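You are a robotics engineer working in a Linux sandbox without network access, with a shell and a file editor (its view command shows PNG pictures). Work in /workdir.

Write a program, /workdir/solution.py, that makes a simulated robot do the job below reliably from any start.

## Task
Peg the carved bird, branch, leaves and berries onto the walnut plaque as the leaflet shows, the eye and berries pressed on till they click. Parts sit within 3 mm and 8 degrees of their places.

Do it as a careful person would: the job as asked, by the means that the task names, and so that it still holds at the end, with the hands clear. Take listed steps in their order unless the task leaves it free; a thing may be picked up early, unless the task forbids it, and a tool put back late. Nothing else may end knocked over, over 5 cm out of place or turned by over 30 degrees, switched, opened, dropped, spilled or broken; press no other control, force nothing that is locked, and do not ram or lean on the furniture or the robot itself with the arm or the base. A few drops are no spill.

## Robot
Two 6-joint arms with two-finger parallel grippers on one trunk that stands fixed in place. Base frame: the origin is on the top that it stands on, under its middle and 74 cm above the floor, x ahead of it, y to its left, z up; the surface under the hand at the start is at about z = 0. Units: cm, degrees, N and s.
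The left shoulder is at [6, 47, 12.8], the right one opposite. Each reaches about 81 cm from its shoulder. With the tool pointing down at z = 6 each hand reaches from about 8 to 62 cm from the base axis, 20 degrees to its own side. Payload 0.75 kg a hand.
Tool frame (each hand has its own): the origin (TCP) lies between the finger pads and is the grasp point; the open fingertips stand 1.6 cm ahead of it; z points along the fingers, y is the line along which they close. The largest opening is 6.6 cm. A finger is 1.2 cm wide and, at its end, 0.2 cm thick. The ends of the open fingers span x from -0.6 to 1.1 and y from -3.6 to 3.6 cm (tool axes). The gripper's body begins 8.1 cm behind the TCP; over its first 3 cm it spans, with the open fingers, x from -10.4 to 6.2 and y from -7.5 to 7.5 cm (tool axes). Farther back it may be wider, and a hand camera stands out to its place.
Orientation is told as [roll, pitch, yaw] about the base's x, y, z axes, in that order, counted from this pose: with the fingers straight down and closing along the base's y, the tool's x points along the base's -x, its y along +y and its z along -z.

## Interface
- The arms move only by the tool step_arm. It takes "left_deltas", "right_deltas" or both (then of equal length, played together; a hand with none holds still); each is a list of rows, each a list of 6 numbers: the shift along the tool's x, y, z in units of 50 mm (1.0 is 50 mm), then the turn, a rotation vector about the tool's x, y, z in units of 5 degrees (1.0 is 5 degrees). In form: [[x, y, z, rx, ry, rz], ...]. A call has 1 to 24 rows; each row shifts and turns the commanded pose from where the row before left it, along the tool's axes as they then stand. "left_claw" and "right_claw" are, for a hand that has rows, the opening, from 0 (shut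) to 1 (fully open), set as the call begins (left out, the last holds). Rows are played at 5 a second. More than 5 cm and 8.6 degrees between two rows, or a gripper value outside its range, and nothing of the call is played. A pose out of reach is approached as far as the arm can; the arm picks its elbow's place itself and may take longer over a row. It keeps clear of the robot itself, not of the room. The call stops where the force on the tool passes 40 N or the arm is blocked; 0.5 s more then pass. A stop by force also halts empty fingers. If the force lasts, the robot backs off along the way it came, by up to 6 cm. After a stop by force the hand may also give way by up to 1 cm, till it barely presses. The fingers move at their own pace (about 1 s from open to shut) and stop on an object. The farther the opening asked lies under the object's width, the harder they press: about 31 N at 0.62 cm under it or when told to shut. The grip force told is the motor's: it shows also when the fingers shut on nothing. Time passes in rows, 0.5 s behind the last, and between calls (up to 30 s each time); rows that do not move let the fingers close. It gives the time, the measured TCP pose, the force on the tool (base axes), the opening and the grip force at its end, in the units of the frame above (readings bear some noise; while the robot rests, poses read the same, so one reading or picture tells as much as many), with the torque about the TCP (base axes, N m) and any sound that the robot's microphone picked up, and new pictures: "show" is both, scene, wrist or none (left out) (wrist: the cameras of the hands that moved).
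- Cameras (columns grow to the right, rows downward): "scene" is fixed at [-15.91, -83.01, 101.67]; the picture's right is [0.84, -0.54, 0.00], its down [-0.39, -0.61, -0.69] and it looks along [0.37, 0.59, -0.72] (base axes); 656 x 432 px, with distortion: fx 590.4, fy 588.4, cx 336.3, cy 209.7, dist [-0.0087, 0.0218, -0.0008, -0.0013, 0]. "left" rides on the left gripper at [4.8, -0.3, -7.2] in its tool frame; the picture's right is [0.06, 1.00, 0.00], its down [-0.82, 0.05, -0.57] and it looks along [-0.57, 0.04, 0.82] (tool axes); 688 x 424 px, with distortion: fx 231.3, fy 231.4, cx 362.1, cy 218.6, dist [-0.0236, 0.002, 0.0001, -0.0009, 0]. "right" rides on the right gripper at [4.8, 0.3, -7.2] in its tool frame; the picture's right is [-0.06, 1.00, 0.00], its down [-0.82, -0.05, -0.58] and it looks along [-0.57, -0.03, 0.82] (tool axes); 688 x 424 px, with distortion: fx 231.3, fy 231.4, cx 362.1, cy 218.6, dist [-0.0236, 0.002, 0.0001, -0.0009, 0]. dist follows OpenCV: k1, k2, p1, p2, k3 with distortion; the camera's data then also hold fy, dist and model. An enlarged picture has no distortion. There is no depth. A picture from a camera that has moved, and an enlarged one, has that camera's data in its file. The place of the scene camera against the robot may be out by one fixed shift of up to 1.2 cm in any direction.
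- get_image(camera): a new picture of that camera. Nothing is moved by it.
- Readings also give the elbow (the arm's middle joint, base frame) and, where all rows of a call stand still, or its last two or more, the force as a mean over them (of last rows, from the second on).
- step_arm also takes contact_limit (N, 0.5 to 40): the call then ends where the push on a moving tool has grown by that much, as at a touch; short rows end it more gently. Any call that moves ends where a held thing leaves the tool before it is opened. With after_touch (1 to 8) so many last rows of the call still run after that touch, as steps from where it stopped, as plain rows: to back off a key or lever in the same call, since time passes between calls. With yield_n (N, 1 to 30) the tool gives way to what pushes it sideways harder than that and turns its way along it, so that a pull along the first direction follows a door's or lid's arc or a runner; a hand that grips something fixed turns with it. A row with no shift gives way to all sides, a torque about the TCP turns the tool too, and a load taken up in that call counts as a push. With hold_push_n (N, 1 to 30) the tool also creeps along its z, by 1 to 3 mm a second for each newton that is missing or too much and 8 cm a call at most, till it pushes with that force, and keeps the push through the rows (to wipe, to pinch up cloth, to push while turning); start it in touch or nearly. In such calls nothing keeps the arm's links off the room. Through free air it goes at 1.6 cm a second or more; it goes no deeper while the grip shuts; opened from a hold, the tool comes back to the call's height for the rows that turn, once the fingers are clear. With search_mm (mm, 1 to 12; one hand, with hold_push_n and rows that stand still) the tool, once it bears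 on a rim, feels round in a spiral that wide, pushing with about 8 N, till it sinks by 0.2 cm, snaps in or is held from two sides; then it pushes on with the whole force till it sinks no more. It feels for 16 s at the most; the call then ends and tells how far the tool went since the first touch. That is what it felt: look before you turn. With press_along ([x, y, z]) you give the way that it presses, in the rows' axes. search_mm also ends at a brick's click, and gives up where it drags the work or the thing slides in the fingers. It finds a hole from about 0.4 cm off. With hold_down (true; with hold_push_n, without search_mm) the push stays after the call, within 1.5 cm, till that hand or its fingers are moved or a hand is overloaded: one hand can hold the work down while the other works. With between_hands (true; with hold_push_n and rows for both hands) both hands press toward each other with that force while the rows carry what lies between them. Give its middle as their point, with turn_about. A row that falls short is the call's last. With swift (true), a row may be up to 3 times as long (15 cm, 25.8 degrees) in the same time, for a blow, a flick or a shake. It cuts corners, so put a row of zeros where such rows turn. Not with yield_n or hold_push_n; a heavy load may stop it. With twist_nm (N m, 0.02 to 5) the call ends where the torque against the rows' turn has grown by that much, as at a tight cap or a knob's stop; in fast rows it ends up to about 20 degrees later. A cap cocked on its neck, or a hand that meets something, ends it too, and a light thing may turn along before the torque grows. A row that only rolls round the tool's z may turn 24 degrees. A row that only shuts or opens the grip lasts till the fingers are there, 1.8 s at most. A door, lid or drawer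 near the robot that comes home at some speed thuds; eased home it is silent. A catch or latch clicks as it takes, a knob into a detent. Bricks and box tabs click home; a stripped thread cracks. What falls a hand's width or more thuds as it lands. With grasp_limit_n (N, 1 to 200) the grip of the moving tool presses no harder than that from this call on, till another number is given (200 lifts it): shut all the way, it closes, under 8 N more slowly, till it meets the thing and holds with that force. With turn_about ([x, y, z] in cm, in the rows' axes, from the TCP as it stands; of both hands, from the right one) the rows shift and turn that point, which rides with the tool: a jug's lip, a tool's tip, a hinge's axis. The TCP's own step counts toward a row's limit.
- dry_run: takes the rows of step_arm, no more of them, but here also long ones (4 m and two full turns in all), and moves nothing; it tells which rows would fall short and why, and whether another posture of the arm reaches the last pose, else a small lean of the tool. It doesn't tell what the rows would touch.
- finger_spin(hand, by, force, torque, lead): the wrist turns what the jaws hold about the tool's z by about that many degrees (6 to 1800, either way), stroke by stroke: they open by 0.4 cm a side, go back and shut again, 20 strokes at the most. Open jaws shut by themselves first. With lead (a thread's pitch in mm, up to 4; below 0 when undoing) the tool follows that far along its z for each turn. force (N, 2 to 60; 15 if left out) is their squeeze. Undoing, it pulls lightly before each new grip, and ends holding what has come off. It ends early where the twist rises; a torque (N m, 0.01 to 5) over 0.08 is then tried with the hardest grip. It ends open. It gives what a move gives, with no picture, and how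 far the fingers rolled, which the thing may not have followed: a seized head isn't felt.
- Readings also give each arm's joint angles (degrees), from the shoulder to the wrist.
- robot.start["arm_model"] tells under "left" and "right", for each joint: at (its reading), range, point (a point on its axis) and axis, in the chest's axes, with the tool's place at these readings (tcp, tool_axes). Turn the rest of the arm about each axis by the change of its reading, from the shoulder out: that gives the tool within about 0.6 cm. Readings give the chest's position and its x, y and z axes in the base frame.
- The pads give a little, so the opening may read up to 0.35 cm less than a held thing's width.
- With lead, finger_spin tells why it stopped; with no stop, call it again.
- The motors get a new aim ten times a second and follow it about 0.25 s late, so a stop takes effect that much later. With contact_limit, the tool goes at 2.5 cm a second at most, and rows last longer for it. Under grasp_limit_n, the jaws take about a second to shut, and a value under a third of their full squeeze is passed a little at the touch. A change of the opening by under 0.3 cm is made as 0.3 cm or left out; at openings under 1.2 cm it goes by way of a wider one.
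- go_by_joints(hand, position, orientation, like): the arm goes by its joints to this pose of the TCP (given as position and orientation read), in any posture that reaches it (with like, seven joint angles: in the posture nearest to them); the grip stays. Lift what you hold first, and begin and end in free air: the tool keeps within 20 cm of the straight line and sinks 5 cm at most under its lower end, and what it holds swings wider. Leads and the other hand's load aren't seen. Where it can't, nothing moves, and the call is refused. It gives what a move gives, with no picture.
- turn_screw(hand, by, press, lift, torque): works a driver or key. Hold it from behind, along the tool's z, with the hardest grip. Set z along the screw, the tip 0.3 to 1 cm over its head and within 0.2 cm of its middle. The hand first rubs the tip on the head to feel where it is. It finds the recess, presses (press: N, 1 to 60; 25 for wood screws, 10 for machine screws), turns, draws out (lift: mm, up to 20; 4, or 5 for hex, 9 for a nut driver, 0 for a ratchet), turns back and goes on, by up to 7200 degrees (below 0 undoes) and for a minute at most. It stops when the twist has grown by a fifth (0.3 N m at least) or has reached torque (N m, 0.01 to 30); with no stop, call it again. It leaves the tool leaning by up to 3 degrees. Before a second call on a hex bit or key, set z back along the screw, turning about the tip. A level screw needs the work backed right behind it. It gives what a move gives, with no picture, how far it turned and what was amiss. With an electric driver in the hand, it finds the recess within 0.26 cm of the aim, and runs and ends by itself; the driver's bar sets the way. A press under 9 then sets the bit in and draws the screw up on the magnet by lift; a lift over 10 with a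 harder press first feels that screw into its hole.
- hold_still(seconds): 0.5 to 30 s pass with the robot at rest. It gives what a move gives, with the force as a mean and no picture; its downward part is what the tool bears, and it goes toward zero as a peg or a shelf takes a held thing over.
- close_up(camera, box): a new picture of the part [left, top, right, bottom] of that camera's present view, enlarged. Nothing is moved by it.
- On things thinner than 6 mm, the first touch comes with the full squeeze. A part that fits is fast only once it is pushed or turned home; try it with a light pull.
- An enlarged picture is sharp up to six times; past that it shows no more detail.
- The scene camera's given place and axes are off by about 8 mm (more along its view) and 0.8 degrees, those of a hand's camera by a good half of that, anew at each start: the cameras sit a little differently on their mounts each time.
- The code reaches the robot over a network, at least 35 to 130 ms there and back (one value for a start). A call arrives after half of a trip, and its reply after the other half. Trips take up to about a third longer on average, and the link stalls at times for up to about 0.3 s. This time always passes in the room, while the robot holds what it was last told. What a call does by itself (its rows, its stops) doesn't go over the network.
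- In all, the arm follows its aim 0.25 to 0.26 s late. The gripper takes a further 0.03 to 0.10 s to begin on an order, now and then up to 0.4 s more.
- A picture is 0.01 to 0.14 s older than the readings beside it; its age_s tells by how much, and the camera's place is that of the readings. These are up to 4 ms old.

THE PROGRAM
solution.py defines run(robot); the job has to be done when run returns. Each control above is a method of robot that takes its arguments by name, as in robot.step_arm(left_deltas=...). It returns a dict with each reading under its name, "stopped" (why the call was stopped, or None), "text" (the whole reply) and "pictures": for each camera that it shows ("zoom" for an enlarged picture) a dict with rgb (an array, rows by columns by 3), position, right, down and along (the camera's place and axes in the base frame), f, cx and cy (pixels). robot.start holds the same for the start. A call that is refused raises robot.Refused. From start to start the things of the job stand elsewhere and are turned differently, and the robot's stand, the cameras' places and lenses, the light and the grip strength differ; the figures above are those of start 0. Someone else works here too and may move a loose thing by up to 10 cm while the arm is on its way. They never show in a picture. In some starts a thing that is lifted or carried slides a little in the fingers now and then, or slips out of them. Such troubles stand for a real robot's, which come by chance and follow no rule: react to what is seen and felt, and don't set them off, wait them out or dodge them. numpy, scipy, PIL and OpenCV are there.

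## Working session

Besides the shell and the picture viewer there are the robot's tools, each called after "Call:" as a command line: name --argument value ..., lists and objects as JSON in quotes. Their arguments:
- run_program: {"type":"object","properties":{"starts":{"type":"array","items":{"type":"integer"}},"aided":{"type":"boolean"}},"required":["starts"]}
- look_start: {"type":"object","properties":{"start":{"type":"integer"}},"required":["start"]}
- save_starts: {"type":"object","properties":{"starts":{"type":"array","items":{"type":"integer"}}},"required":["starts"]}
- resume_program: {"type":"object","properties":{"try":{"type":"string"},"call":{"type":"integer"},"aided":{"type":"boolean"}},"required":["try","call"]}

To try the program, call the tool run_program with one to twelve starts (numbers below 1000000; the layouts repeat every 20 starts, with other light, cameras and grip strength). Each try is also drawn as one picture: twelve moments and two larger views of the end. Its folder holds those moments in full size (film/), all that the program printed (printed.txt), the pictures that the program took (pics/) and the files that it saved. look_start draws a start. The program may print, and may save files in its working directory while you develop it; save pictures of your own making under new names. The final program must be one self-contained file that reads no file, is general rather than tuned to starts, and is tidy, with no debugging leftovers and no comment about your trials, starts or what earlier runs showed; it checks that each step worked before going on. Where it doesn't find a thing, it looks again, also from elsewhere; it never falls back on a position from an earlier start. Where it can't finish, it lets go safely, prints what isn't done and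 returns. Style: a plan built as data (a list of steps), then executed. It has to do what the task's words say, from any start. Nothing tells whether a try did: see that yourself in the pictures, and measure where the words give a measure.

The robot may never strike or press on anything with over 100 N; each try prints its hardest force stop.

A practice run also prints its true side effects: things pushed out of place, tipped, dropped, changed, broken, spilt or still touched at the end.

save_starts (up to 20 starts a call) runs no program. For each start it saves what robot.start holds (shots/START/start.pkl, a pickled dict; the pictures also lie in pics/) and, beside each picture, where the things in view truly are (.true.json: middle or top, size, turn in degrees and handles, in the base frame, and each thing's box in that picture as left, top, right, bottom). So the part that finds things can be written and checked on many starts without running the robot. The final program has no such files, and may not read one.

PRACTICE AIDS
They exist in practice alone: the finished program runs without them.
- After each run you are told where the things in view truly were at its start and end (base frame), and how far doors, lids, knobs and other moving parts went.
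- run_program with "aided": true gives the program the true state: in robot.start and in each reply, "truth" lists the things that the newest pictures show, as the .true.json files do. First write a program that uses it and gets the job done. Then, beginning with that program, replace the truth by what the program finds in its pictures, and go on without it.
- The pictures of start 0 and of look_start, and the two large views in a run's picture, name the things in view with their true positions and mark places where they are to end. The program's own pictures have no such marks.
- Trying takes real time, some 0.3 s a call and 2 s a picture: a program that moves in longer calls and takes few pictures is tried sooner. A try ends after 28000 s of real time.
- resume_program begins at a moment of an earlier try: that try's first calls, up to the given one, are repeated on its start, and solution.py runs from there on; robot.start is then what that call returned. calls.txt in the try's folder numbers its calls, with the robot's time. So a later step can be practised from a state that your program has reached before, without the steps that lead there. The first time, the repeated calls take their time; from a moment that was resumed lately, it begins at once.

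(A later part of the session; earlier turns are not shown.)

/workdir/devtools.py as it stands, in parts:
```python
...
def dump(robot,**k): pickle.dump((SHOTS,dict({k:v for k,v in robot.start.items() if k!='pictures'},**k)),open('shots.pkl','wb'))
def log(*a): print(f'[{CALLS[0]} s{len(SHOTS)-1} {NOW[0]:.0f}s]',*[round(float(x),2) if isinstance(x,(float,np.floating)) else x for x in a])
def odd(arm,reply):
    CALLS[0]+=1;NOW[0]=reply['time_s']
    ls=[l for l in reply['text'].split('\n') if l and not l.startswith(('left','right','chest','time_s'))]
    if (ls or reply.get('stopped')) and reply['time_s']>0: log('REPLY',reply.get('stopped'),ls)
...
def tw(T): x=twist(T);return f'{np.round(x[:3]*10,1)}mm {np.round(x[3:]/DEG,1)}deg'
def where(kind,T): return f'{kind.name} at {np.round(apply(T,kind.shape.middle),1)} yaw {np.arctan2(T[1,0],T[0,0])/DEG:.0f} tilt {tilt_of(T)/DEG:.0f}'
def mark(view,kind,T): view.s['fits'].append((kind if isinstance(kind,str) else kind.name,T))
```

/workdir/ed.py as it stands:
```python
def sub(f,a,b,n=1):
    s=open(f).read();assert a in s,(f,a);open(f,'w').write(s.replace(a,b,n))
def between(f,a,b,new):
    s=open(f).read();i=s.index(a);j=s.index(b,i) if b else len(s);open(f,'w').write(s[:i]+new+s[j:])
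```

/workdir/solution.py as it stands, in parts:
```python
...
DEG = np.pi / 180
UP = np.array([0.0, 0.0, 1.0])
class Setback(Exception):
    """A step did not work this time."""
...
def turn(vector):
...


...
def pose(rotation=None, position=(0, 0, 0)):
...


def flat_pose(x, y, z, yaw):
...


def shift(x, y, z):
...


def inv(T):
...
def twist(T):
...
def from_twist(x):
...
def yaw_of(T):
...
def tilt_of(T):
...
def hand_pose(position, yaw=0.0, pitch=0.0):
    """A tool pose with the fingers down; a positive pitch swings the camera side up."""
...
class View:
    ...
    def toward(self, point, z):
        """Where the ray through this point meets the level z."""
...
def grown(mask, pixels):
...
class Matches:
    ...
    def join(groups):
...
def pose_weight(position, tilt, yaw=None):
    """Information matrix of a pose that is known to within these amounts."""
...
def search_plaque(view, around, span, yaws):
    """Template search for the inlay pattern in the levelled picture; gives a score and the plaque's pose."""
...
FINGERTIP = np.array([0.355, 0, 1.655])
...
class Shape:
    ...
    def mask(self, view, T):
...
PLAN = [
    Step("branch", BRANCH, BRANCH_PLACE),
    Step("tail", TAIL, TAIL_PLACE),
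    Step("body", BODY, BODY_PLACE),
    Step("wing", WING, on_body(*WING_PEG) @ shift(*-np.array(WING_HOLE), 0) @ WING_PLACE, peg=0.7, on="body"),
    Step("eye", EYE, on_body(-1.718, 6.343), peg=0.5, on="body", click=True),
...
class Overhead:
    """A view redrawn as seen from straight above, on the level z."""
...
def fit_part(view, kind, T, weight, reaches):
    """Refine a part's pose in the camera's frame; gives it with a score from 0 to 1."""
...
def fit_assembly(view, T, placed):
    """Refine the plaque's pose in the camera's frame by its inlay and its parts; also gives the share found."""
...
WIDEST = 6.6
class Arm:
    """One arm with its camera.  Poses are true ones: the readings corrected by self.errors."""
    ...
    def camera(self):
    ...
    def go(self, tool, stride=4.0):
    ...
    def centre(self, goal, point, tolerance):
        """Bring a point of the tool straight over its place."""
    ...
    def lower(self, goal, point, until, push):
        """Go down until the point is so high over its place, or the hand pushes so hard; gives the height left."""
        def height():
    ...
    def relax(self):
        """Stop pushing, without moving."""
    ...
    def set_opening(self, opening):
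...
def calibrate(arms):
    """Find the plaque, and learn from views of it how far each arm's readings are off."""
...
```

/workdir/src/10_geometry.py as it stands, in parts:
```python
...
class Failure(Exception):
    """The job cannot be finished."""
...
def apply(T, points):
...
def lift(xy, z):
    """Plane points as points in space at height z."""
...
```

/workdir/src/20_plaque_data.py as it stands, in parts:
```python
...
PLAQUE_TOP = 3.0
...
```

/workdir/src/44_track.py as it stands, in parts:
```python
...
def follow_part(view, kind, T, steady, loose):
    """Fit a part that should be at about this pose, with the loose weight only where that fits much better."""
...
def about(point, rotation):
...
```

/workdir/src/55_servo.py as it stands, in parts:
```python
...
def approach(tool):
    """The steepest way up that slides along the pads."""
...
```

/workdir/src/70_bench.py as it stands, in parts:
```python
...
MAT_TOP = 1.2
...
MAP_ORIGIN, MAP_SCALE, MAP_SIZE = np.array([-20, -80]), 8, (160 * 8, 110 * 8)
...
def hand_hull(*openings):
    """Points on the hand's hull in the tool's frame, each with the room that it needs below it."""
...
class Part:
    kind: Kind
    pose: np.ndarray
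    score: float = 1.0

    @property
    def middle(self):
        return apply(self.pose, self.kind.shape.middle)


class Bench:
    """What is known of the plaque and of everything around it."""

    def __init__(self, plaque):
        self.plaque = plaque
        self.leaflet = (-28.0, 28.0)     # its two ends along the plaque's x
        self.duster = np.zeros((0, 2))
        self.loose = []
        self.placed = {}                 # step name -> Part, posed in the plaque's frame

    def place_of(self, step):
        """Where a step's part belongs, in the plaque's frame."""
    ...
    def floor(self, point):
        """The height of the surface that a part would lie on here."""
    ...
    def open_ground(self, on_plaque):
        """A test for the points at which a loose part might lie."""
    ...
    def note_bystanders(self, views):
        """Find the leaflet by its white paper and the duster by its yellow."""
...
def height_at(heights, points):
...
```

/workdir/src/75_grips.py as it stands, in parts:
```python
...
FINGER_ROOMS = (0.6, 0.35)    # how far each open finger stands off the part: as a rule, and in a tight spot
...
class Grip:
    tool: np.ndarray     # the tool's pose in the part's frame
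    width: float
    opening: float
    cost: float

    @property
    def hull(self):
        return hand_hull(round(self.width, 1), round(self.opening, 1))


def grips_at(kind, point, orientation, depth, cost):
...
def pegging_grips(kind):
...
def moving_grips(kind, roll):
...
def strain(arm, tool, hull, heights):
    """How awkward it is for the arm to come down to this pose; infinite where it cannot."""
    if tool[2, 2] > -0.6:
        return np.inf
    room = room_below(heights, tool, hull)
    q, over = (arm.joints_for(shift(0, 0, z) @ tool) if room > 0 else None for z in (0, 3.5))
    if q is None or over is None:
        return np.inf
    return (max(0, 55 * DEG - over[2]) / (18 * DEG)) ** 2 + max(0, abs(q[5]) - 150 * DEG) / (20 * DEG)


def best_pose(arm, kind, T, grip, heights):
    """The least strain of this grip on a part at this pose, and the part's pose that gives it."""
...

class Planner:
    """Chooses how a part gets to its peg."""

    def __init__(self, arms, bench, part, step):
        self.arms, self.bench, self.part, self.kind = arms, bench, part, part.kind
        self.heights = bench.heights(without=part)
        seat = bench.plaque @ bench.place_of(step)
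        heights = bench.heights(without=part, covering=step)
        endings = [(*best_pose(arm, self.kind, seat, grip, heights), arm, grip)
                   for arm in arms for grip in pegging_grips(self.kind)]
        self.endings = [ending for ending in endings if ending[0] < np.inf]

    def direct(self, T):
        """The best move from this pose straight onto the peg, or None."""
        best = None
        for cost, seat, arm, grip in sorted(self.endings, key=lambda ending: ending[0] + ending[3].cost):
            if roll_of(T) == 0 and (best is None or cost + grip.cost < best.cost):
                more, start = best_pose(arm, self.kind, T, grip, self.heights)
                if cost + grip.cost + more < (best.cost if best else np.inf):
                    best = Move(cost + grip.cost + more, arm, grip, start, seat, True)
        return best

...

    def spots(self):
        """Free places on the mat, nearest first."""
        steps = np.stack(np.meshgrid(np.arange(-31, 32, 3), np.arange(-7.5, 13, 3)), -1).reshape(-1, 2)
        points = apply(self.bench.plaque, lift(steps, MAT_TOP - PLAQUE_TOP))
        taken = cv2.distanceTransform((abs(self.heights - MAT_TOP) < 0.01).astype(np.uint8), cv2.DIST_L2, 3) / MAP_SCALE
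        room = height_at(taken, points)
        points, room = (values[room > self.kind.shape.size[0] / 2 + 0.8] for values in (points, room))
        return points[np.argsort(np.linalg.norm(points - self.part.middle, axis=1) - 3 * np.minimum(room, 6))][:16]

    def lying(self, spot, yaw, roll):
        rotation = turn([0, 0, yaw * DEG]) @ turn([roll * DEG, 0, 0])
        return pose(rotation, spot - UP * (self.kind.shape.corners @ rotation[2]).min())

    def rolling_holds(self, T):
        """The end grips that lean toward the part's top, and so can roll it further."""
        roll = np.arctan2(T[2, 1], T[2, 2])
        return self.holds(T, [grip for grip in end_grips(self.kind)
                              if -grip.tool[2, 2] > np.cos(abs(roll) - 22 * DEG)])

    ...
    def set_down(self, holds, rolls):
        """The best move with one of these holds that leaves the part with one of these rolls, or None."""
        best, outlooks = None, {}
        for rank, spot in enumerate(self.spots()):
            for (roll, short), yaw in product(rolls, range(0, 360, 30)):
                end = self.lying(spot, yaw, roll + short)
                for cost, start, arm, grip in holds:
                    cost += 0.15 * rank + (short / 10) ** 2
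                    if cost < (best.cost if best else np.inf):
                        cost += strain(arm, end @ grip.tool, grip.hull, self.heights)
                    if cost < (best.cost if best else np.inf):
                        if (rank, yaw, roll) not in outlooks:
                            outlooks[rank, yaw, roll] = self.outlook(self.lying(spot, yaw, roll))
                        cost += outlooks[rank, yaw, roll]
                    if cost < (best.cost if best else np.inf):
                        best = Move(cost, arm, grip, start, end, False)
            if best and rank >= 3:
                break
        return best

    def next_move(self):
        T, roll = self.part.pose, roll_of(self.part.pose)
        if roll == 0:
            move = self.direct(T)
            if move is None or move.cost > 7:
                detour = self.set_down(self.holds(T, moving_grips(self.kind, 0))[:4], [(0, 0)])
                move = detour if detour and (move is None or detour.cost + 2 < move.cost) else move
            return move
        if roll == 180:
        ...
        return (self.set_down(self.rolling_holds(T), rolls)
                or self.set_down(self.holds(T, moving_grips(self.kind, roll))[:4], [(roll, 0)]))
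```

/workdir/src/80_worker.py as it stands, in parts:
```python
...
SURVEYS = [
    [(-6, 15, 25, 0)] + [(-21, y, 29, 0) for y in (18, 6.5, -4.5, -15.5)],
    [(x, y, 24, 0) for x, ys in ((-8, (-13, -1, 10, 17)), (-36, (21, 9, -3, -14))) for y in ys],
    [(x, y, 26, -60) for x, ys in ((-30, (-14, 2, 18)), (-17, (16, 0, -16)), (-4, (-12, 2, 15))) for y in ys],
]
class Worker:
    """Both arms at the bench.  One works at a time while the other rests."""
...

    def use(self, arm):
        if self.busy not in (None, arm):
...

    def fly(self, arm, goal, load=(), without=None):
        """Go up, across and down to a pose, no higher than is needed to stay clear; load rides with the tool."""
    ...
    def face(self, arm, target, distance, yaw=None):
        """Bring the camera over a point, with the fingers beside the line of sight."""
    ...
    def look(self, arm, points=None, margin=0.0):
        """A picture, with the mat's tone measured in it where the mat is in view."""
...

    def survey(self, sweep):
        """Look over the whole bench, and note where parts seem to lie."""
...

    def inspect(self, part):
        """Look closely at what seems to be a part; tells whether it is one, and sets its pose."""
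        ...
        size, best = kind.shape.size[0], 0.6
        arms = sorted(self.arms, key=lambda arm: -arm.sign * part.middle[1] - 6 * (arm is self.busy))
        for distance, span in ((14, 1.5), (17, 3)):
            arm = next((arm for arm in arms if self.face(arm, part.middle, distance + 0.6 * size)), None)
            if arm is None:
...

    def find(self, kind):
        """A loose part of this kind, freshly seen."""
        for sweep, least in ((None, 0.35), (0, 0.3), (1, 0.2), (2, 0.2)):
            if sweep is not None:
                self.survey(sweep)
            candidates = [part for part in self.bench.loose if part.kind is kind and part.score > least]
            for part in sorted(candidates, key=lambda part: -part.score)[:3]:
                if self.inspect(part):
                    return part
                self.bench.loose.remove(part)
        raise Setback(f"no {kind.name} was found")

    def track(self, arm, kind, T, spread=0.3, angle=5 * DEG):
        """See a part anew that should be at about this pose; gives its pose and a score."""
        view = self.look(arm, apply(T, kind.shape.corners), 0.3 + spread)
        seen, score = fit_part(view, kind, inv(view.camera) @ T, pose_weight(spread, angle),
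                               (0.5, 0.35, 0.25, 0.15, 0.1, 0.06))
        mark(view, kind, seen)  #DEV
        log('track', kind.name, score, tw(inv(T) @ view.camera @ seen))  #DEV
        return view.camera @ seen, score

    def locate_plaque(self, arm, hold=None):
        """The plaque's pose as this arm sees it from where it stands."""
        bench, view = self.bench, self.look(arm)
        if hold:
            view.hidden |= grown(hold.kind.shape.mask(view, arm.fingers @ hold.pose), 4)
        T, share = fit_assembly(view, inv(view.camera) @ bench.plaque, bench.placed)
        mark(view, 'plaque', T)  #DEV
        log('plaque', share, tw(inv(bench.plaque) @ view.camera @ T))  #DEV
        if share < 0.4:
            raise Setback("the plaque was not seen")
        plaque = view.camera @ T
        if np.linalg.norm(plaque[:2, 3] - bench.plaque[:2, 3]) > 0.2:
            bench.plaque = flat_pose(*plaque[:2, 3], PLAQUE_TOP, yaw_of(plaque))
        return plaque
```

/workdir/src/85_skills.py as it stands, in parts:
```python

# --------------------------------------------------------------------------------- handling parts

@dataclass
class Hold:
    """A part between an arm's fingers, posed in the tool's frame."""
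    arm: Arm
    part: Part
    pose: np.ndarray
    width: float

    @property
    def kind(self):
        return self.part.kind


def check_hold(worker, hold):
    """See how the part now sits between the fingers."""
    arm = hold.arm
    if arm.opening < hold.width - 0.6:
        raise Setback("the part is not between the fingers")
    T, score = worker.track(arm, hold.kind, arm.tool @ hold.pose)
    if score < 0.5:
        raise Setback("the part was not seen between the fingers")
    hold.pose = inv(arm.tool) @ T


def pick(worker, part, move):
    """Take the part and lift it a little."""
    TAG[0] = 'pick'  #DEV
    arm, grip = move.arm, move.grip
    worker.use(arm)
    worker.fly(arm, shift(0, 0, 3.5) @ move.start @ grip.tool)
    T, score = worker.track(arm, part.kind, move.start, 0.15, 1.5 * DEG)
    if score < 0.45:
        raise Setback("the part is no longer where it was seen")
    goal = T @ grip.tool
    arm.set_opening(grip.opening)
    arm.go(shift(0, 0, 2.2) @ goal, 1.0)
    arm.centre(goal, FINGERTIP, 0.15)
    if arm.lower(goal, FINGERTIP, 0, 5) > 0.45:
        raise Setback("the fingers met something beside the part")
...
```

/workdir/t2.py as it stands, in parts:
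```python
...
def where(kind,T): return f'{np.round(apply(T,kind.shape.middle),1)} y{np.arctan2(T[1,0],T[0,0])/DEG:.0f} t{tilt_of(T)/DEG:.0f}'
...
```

```bash
cd /workdir && python3 - <<'E'
from ed import *
f='src/75_grips.py'
between(f,'    def spots(self):','    def lying(','''    def spots(self):
        """Free places on the mat, the near and roomy ones first."""
        steps = np.stack(np.meshgrid(np.arange(-31, 32, 2.5), np.arange(-8, 15, 2.5)), -1).reshape(-1, 2)
        points = apply(self.bench.plaque, lift(steps, MAT_TOP - PLAQUE_TOP))
        room = height_at(self.free_mat, points)
        points, room = points[room > 2.5], room[room > 2.5]
        return points[np.argsort(np.linalg.norm(points - self.part.middle, axis=1) - 4 * np.minimum(room, 6))][:24]

''')
sub(f,'''        seat = bench.plaque''','''        bare = (abs(self.heights - MAT_TOP) < 0.01).astype(np.uint8)
        self.free_mat = cv2.distanceTransform(bare, cv2.DIST_L2, 3) / MAP_SCALE
        seat = bench.plaque''')
sub(f,'''                for cost, start, arm, grip in holds:
''','''                if height_at(self.free_mat, apply(end, self.kind.shape.corners)).min() < 1.2:
                    continue
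                for cost, start, arm, grip in holds:
''')
sub(f,'moving_grips(self.kind, 0))[:4]','moving_grips(self.kind, 0))[:8]')
sub(f,'moving_grips(self.kind, roll))[:4]','moving_grips(self.kind, roll))[:8]')
E
(python3 t2.py 0 1 2 3 4 5 6 7 8 9 > o1.txt 2>&1 &  python3 t2.py 10 11 12 13 14 15 16 17 18 19 > o2.txt 2>&1; wait); tail -n +8 o1.txt; tail -n +8 o2.txt
```

```text
0 2s tail l3.2 l3.3 l0.2
1 2s branch l1.6 l0.7
2 2s leaf 3 r1.0 r1.0 r0.0
3 2s leaf 2 r0.0 r1.8 r0.8
4 1s 
5 2s leaf 3 r0.0 r0.0; leaf 4 r1.0 r1.0 r0.0
6 1s 
7 3s leaf 2 r0.8 r0.8; berry 2 r1.0 r0.0
8 2s missing leaf 5; berry 2 r1.0 r0.0
9 2s tail l3.2 l3.3 l0.2
10 2s leaf 4 r1.0 r0.0
11 2s leaf 1 r1.7 r1.7; leaf 4 r1.0 r0.0
12 2s branch r4.1; leaf 1 r1.7 r1.7; leaf 3 r0.0 r1.0 r0.0
13 2s berry 3 r1.0 r0.0
14 3s leaf 2 r1.3 r0.8; leaf 4 r0.0 r1.0 r0.0; berry 3 r0.8 r0.0
15 1s 
16 1s leaf 3 l6.1 r0.0; leaf 4 r1.0 r0.0; missing berry 3
17 3s leaf 2 r1.3 r0.8; leaf 4 r0.0 r1.0 r0.0
18 2s leaf 1 r1.7 r1.7; leaf 3 r0.0 r1.0 r0.0
19 2s branch l4.1 l0.9; missing leaf 5
```

```bash
cd /workdir && python3 - <<'E'
from ed import *
f='src/75_grips.py'
sub(f,'''    return (max(0, 55 * DEG - over[2]) / (18 * DEG)) ** 2 + max(0, abs(q[5]) - 150 * DEG) / (20 * DEG)''',
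'''    stretch, lean, twisted = np.degrees([0.96 - over[2], np.arccos(-tool[2, 2] * 0.9999), abs(q[5])])
    return (max(0, stretch) / 18) ** 2 + (max(0, lean - 30) / 15) ** 2 + max(0, twisted - 150) / 20''')
f='src/80_worker.py'
between(f,'    def survey(self','    def inspect(','''    def spot_parts(self, views, kinds, on_plaque):
        """What seem to be loose parts of these kinds in these views, the likeliest first."""
        bench, found, parts = self.bench, [], []
        for view in views:
            eye = view.camera[:2, 3]
            overhead = Overhead(view, eye - 27, eye + 27, MAT_TOP + 1.1, 6, bench.open_ground(on_plaque), bench.on_rim)
            for kind in set(kinds):
                for score, middle, rotation in overhead.spot(kind, 0, kinds.count(kind) + 1):
                    middle = view.toward(middle, bench.floor(view.toward(middle, PLAQUE_TOP)) + 1.1) - 0.3 * UP
                    found.append(Part(kind, pose(rotation, middle) @ shift(*-kind.shape.middle), score))
        for part in sorted(found, key=lambda part: -part.score):
            if part.score > 0.2 and not any(other.overlaps(part) and (other.kind is part.kind or other.score > 1.3 * part.score)
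                                            for other in parts):
                parts.append(part)
        return parts

    def wide_look(self, arm, target, distance, yaw=None):
        """The views, one or none, of the bench around this point."""
        if not self.face(arm, target, distance, yaw):
            return []
        return [self.look(arm, [target], 0.62 * distance)]

    def survey(self, sweep):
        """Look over the whole bench, and note where parts seem to lie."""
        TAG[0] = 'survey'  #DEV
        bench, views = self.bench, []
        for arm in sorted(self.arms, key=lambda arm: arm is not self.busy):
            for x, y, distance, yaw in SURVEYS[sweep]:
                target = apply(bench.plaque, [x * arm.sign, y, MAT_TOP - PLAQUE_TOP])
                views += self.wide_look(arm, target, distance, yaw * arm.sign * DEG)
        if not bench.loose and not bench.placed:
            bench.note_bystanders(views)
        bench.loose = self.spot_parts(views, [step.kind for step in PLAN if step.name not in bench.placed], sweep > 0)
        log('survey', sweep, np.round(bench.leaflet), len(bench.duster), '; '.join(f'{p.kind.name} {p.middle[0]:.0f},{p.middle[1]:.0f} {p.score:.2f}' for p in bench.loose))  #DEV

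    def arms_for(self, point):
        return sorted(self.arms, key=lambda arm: -arm.sign * point[1] - 6 * (arm is self.busy))

    def search_around(self, kind, point):
        """Look for a part that has gone from this point; what is new there is tried first."""
        TAG[0] = 'around'  #DEV
        views = next(filter(None, (self.wide_look(arm, point, 27) for arm in self.arms_for(point))), [])
        for part in self.spot_parts(views, [kind] * 3, True):
            if not any(other.kind is kind and other.overlaps(part) for other in self.bench.loose):
                part.urgent = part.score > 0.35
                self.bench.loose.append(part)
                log('around', where(kind, part.pose), part.score)  #DEV

''')
sub(f,'''        arms = sorted(self.arms, key=lambda arm: -arm.sign * part.middle[1] - 6 * (arm is self.busy))
''','')
sub(f,'for arm in arms if self.face(arm, part.middle','for arm in self.arms_for(part.middle) if self.face(arm, part.middle')
between(f,'    def find(self',None,'''    def find(self, kind):
        """A loose part of this kind, freshly seen."""
        loose = self.bench.loose
        for sweep, least in ((None, 0.35), (0, 0.3), (1, 0.2), (2, 0.2)):
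            if sweep is not None:
                self.survey(sweep)
            for _ in range(5):
                candidates = [part for part in self.bench.loose if part.kind is kind and part.score > least]
                if not candidates:
                    break
                part = max(candidates, key=lambda part: (part.urgent, part.score))
                if self.inspect(part):
                    return part
                self.bench.loose.remove(part)
                if sweep is None and part.score > 0.6:
                    self.search_around(kind, part.middle)
        raise Failure(f"no loose {kind.name} was found")

    def track(self, arm, kind, T, steady, loose, covered=()):
        """See a part anew that should be at about this pose; gives its pose, a score and the view."""
        view = self.look(arm, apply(T, kind.shape.corners), 0.6)
        for other in covered:
            view.hidden |= grown(other.kind.shape.mask(view, inv(view.camera) @ other.pose), 3)
        seen, score = follow_part(view, kind, inv(view.camera) @ T, steady, loose)
        mark(view, kind, seen, inv(view.camera) @ T)  #DEV
        log('track', kind.name, score, tw(inv(T) @ view.camera @ seen))  #DEV
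        return view.camera @ seen, score, view

    def locate_plaque(self, arm, hold=None):
        """The plaque's pose as this arm sees it from where it stands."""
        bench, view = self.bench, self.look(arm)
        if hold:
            view.hidden |= grown(hold.kind.shape.mask(view, arm.fingers @ hold.pose), 4)
        T, share = fit_assembly(view, inv(view.camera) @ bench.plaque, bench.placed)
        mark(view, 'plaque', T)  #DEV
        log('plaque', share, tw(inv(bench.plaque) @ view.camera @ T))  #DEV
        bench.plaque_lost = share < 0.4
        if bench.plaque_lost:
            raise Setback("the plaque was not seen")
        plaque = view.camera @ T
        if np.linalg.norm(plaque[:2, 3] - bench.plaque[:2, 3]) > 0.2:
            bench.plaque = flat_pose(*plaque[:2, 3], PLAQUE_TOP, yaw_of(plaque))
        return plaque

    def find_plaque(self):
        """Find the plaque anew from well above, in case the board has moved."""
        TAG[0] = 'replaque'  #DEV
        bench = self.bench
        for arm, distance in product(self.arms_for(bench.plaque[:3, 3]), (22, 28)):
            if self.face(arm, bench.plaque[:3, 3], distance):
                view = self.look(arm)
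                _, rough = search_plaque(view, bench.plaque[:2, 3], 26, yaw_of(bench.plaque) + np.radians(np.arange(-30, 31, 2)))
                for guess in (bench.plaque, flat_pose(*view.toward(rough[:3, 3], PLAQUE_TOP), yaw_of(rough))):
                    T, share = fit_assembly(view, inv(view.camera) @ guess, bench.placed)
                    log('find plaque', share, tw(inv(bench.plaque) @ view.camera @ T))  #DEV
                    if share > 0.45:
                        T = view.camera @ T
                        bench.plaque, bench.plaque_lost = flat_pose(*T[:2, 3], PLAQUE_TOP, yaw_of(T)), False
                        return
        raise Failure("the plaque is not to be found")
''')
sub(f,"        loose = self.bench.loose\n","")
f='src/70_bench.py'
sub(f,'''    score: float = 1.0

    @property
    def middle(self):
        return apply(self.pose, self.kind.shape.middle)
''','''    score: float = 1.0
    urgent: bool = False     # it has been handled or has strayed, so it comes before the others of its kind

    @property
    def middle(self):
        return apply(self.pose, self.kind.shape.middle)

    def overlaps(self, other):
        return np.hypot(*(self.middle - other.middle)[:2]) < 0.35 * (self.kind.shape.size[0] + other.kind.shape.size[0]) + 0.4
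''')
sub(f,'''        self.plaque = plaque
''','''        self.plaque, self.plaque_lost = plaque, False
''')
open('src/85_skills.py','w').write('''

# --------------------------------------------------------------------------------- handling parts

# Weights for following a part: one that lies or sits level, one that may lean, and one between the fingers.
LEVEL = pose_weight(0.15, 0.1 * DEG, 2 * DEG)
LEANING = pose_weight(0.3, 4 * DEG, 5 * DEG)
HELD_FAST = np.diag(1 / np.r_[0.3, 0.3, 0.015, np.radians([0.05, 0.1, 5])] ** 2)
HELD_SLID = np.diag(1 / np.r_[0.3, 0.3, 0.3, np.radians([0.1, 5, 5])] ** 2)
# Where the hand aims, beside the place that it sees, in its successive goes at a peg: tool x, tool y and yaw.
PEG_TRIALS = [(0, 0, 0), (0, 0, 0), (0.11, 0, 2), (-0.11, 0, -2), (0, 0.1, -2), (0, -0.1, 2), (0.22, 0, 0), (-0.22, 0, 0)]


@dataclass
class Hold:
    """A part between an arm's fingers, posed in the tool's frame."""
    arm: Arm
    part: Part
    pose: np.ndarray
    width: float

    @property
    def kind(self):
        return self.part.kind

    @property
    def lost(self):
        return self.arm.opening < 0.5 * min(self.width, 1.6)


def check_hold(worker, hold):
    """See how the part now sits between the fingers."""
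    arm, kind = hold.arm, hold.kind
    if hold.lost:
        raise Setback("the part is not between the fingers")
    frame = np.kron(np.eye(2), hold.pose[:3, :3])
    T, score, view = worker.track(arm, kind, arm.tool @ hold.pose, frame.T @ HELD_FAST @ frame, frame.T @ HELD_SLID @ frame)
    if score < 0.65:
        slides = [shift(x, 0, z) @ about(FINGERTIP - 0.4 * UP, [0, pitch * DEG, 0])
                  for x, z, pitch in product((-0.5, 0, 0.5), (-0.3, 0, 0.4), range(-36, 37, 18))]
        seen, better = max((fit_part(view, kind, arm.fingers @ slide @ hold.pose, LEANING, FAR_REACHES[1:]) for slide in slides),
                           key=lambda fit: fit[1])
        log('slid?', better, tw(inv(hold.pose) @ inv(arm.fingers) @ seen))  #DEV
        if better > score + 0.2:
            T, score = view.camera @ seen, better
            mark(view, kind, seen)  #DEV
    if score < 0.45:
        raise Setback("the part was not seen between the fingers")
    hold.pose = inv(arm.tool) @ T


def come_over(worker, part, step):
    """Choose a move, bring the hand over the part and see it from there; gives the move."""
    TAG[0] = 'over'  #DEV
    for _ in range(3):
        planner = Planner(worker.arms, worker.bench, part, step)
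        move = planner.next_move()
        if move is None:
            part.urgent, part.score = False, 0.9 * part.score
            raise Setback("there is no way to take the part")
        log('MOVE', step.name, move.cost, move.arm.side, 'final' if move.final else where(step.kind, move.end), tw(move.grip.tool), move.grip.opening)  #DEV
        worker.use(move.arm)
        worker.fly(move.arm, shift(0, 0, 3.5) @ move.start @ move.grip.tool)
        level = abs(move.start[2, 2]) > 0.999 or part.kind.round
        part.pose, score, _ = worker.track(move.arm, part.kind, move.start, LEVEL if level else LEANING, LEANING)
        if score < 0.45:
            part.pose = move.start
            raise Setback("the part is no longer where it was seen")
        change, move.start = twist(inv(move.start) @ part.pose), part.pose
        if (np.linalg.norm(change[:3]) < 0.3 and np.linalg.norm(change[3:]) < 6 * DEG
                or strain(move.arm, part.pose @ move.grip.tool, move.grip.hull, planner.heights) < np.inf):
            return move
    raise Setback("the part's pose is not clear")


def pick(worker, part, move):
    """Take the part and lift it a little."""
    TAG[0] = 'pick'  #DEV
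    arm, grip = move.arm, move.grip
    goal = move.start @ grip.tool
    part.urgent = True
    arm.set_opening(grip.opening)
    arm.go(shift(*2.2 * approach(goal)) @ goal, 1.0)
    arm.centre(goal, FINGERTIP, 0.12)
    if arm.lower(goal, FINGERTIP, 0, 5) > 0.4:
        raise Setback("the fingers met something beside the part")
    arm.centre(goal, FINGERTIP, 0.15)
    arm.set_opening(0)
    log('gripped', arm.opening, 'of', grip.width, tw(inv(goal) @ arm.tool))  #DEV
    held = inv(arm.tool) @ move.start
    held[1, 3] = inv(grip.tool)[1, 3]
    worker.hold = hold = Hold(arm, part, held, grip.width)
    arm.go(shift(0, 0, 2.5) @ arm.tool, 1.0)
    check_hold(worker, hold)
    return hold


def let_go(worker, arm):
    arm.relax()
    arm.set_opening(arm.opening + 2 * FINGER_ROOMS[0])
    worker.hold = None
    arm.go(shift(0, 0, 3.5) @ arm.tool, 1.0)
    arm.set_opening(WIDEST)


def carry(worker, hold, T):
    worker.fly(hold.arm, T @ inv(hold.pose), apply(hold.pose, hold.kind.shape.corners), hold.part)


def set_down(worker, hold, end):
    """Lay the held part, which hangs over this pose, on the mat."""
    TAG[0] = 'down'  #DEV
    arm, goal = hold.arm, end @ inv(hold.pose)
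    arm.go(shift(0, 0, 1.2) @ goal, 1.0)
    left = arm.lower(goal, hold.pose[:3, 3], -0.25, 2.5)
    log('set down', left, arm.force)  #DEV
    hold.part.pose = arm.tool @ hold.pose
    let_go(worker, arm)


def put_aside(worker, hold):
    """Lay the held part on a free spot of the mat, with the hand leaning as it does now."""
    arm, planner = hold.arm, Planner(worker.arms, worker.bench, hold.part)
    hanging, hull = arm.tool @ hold.pose, hand_hull(round(hold.width, 1))
    for spot, yaw in product(planner.spots(), np.radians([0, 45, -45, 90, -90, 135, -135, 180])):
        end = resting(hold.kind, spot, turn([0, 0, yaw]) @ hanging[:3, :3])
        if planner.is_free(end) and strain(arm, shift(0, 0, 0.6) @ end @ inv(hold.pose), hull, planner.heights) < np.inf:
            carry(worker, hold, shift(0, 0, 2.5) @ end)
            return set_down(worker, hold, end)
    raise Failure("there is no room to lay the part down")


def aim_at_peg(worker, hold, step, place):
    """The tool's pose that seats the held part, from a fresh look at the part and the plaque."""
    check_hold(worker, hold)
    goal = worker.locate_plaque(hold.arm, hold) @ place @ inv(hold.pose)
    heights = worker.bench.heights(hold.part, step)
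    if strain(hold.arm, shift(0, 0, 0.25) @ goal, hand_hull(round(hold.width, 1)), heights) == np.inf:
        raise Setback("the part has slid too far in the fingers")
    return goal


def peg(worker, hold, step, place):
    """Set the held part on its peg and push it home."""
    TAG[0] = 'peg'  #DEV
    arm, clicks = hold.arm, hold.arm.clicks
    carry(worker, hold, shift(0, 0, step.peg + 2.5) @ worker.bench.plaque @ place)
    goal = aim_at_peg(worker, hold, step, place)
    for x, y, yaw in PEG_TRIALS:
        arm.go(shift(0, 0, step.peg + 1.0) @ goal, 1.0)
        goal = aim_at_peg(worker, hold, step, place)
        point = apply(hold.pose, lift(np.mean(step.kind.holes, 0), 0))
        aside = lift(goal[:2, :2] @ [x, y], 0)
        aim = shift(*aside) @ about(apply(goal, point), UP * yaw * DEG * (len(step.kind.holes) == 1)) @ goal
        arm.lower(aim, point, step.peg + 0.25, 4)
        arm.centre(aim, point, 0.05)
        arm.lower(aim, point, step.peg - 0.2, 3)
        left = arm.lower(aim, point, -0.5, 7, slack=0.12)
        log('entered', step.name, (x, y, yaw), left, np.round((apply(goal, point) - apply(arm.tool, point)) * 10, 1), arm.force)  #DEV
        if step.click and arm.clicks == clicks and left < 0.5:
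            left = arm.lower(aim, point, -0.8, 30, slack=0.12)
            log('pushed', left, arm.force, arm.clicks - clicks)  #DEV
        if arm.clicks > clicks or left < (0 if step.click else 0.25):
            hold.part.pose = worker.bench.plaque @ place
            return let_go(worker, arm)
        arm.relax()
    raise Setback("the part would not go onto its peg")


def press(worker, step, T):
    """Press the part at this pose down onto its peg with the shut fingertips."""
    TAG[0] = 'press'  #DEV
    top = apply(T, [*np.mean(step.kind.holes, 0), step.kind.shape.size[2]])
    heights = worker.bench.heights(covering=step)
    tools = [hand_pose(top, yaw * DEG, lean * DEG) @ shift(*-FINGERTIP) for lean in (0, 15, -15) for yaw in range(0, 360, 30)]
    cost, _, arm, goal = min((strain(arm, shift(0, 0, 0.6) @ tool, hand_hull(0), heights) + 9 * (1 + tool[2, 2]), rank, arm, tool)
                             for rank, (arm, tool) in enumerate(product(worker.arms_for(top), tools)))
    if cost == np.inf:
        raise Setback("the part cannot be pressed")
    worker.use(arm)
    worker.fly(arm, shift(0, 0, 3) @ goal)
    seen, score, _ = worker.track(arm, step.kind, T, LEVEL, LEANING)
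    if score > 0.45:
        goal = shift(*(seen - T)[:3, 3]) @ goal
    arm.set_opening(0)
    arm.lower(goal, FINGERTIP, 0.4, 4)
    arm.centre(goal, FINGERTIP, 0.08)
    left = arm.lower(goal, FINGERTIP, -1.3, 30 if step.click else 8, slack=0.05)
    log('pressed', left, arm.force)  #DEV
    let_go(worker, arm)


def seat_error(worker, step, place):
    """How the step's part sits, as a twist from its place; None where the busy arm's camera does not see it there."""
    TAG[0] = 'verify'  #DEV
    seat = worker.locate_plaque(worker.busy) @ place
    T, score, _ = worker.track(worker.busy, step.kind, seat, LEVEL, LEANING)
    return twist(inv(seat) @ T) if score > 0.4 else None


def settle(worker, step, part, place, clicks):
    """Make sure that the part sits home on its peg, pressing it where it does not; tells whether it does."""
    for presses in range(4):
        error = seat_error(worker, step, place)
        if error is None or np.hypot(*error[:2]) > 0.3 or np.linalg.norm(error[3:5]) > 12 * DEG:
            return False
        home = error[2] < 0.22 and np.hypot(*error[:2]) < 0.25
        if home and (not step.click or worker.clicks > clicks or presses == 3):
            worker.bench.loose.remove(part)
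            worker.bench.placed[step.name] = Part(step.kind, place @ flat_pose(*error[:2], 0, error[5]))
            return True
        if presses < 3:
            press(worker, step, worker.bench.plaque @ place @ from_twist(error))
    return False


def recover(worker):
    """Leave the busy hand empty, open and clear of the bench."""
    TAG[0] = 'recover'  #DEV
    for _ in range(3):
        try:
            arm, hold = worker.busy, worker.hold
            if hold:
                arm.set_opening(0)
                hold.part.pose = arm.tool @ hold.pose
                hold.part.pose[2, 3] += worker.bench.floor(hold.part.middle) + 0.7 - hold.part.middle[2]
            if hold and not hold.lost:
                put_aside(worker, hold)
            else:
                worker.hold = None
                arm.go(shift(0, 0, 2.5) @ arm.tool, 1.0)
                arm.set_opening(WIDEST)
            return
        except Setback as setback:
            log('RECOVER FAILED', setback)  #DEV
            continue
    raise Failure("the hand cannot get clear")


def fit_step(worker, step):
    """Bring one part to its place, trying again after setbacks."""
    bench, clicks = worker.bench, worker.clicks
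    for _ in range(16):
        try:
            if bench.plaque_lost:
                worker.find_plaque()
            part, place = worker.find(step.kind), bench.place_of(step)
            off = inv(bench.plaque @ place) @ part.pose
            if np.hypot(*off[:2, 3]) < 0.35 and tilt_of(off) < 12 * DEG and (step.kind.round or abs(yaw_of(off)) < 8 * DEG):
                if settle(worker, step, part, place @ flat_pose(0, 0, 0, yaw_of(off) * step.kind.round), clicks):
                    return log('DONE', step.name)
                if worker.clicks > clicks:
                    continue
            move = come_over(worker, part, step)
            hold = pick(worker, part, move)
            if move.final:
                place = inv(bench.plaque) @ move.end
                peg(worker, hold, step, place)
                if settle(worker, step, part, place, clicks):
                    return log('DONE', step.name)
                log('NOT IN PLACE')  #DEV
            else:
                carry(worker, hold, shift(0, 0, 2.5) @ move.end)
                check_hold(worker, hold)
                set_down(worker, hold, move.end)
        except Setback as setback:
            log('SETBACK', setback)  #DEV
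            recover(worker)
    raise Failure("there were too many setbacks")
''')
f='src/75_grips.py'
between(f,'class Planner:','    def direct(','''def resting(kind, spot, rotation):
    """The pose of a part that is turned so and touches the floor at this spot's height."""
    return pose(rotation, spot - UP * (kind.shape.corners @ rotation[2]).min())


def lying(kind, spot, yaw, roll):
    return resting(kind, spot, turn([0, 0, yaw * DEG]) @ turn([roll * DEG, 0, 0]))


class Planner:
    """Chooses how a part gets to the peg of a step."""

    def __init__(self, arms, bench, part, step=None):
        self.arms, self.bench, self.part, self.kind = arms, bench, part, part.kind
        self.heights = bench.heights(without=part)
        bare = (abs(self.heights - MAT_TOP) < 0.01).astype(np.uint8)
        self.free_mat = cv2.distanceTransform(bare, cv2.DIST_L2, 3) / MAP_SCALE
        if step:
            seat, heights = bench.plaque @ bench.place_of(step), bench.heights(without=part, covering=step)
            endings = [(*best_pose(arm, self.kind, seat, grip, heights), arm, grip)
                       for arm in arms for grip in pegging_grips(self.kind)]
            self.endings = [ending for ending in endings if ending[0] < np.inf]

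''')
between(f,'    def lying(self','    def rolling_holds','''    def is_free(self, T):
        return height_at(self.free_mat, apply(T, self.kind.shape.corners)).min() > 1.2

''')
sub(f,'''                if height_at(self.free_mat, apply(end, self.kind.shape.corners)).min() < 1.2:
                    continue
                for cost, start, arm, grip in holds:
''','''                for cost, start, arm, grip in holds if self.is_free(end) else ():
''')
sub(f,'self.lying(spot','lying(self.kind, spot',2)
sub('src/80_worker.py','''    def use(self, arm):''','''    @property
    def clicks(self):
        return sum(arm.clicks for arm in self.arms)

    def use(self, arm):''')
sub('devtools.py','def mark(view,kind,T): ','def mark(view,kind,T,prior=None): view.s["prior"]=prior;')
sub('devtools.py',"not l.startswith(('left','right','chest','time_s'))]","not l.startswith(('left','right','chest','time_s'))]")
E
cat > e10.py <<'E'
def run(robot):
    global TRACE
    fails=[]
    try:
        arms=[Arm(robot,s) for s in('left','right')]
        TAG[0]='cal';bench=Bench(calibrate(arms));w=Worker(arms,bench);w.survey(0)
        for step in PLAN:
            TRACE=step.name in('eye',)
            try: fit_step(w,step)
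            except Failure as e:
                log('GAVE UP',step.name,e);fails.append(step.name)
                if step.name=='body' or len(fails)>2: break
        w.use(None)
    finally:
        dump(robot);print('\n'*60,'FAILS',fails)
E
./build.sh devtools.py e10.py; python3 t2.py 12 | tail -1; python3 -m pyflakes solution.py 2>/dev/null | head
```

```text
12 2s branch r5.0; leaf 1 r1.7 r1.7; leaf 3 r1.9 r1.9 r0.0
```

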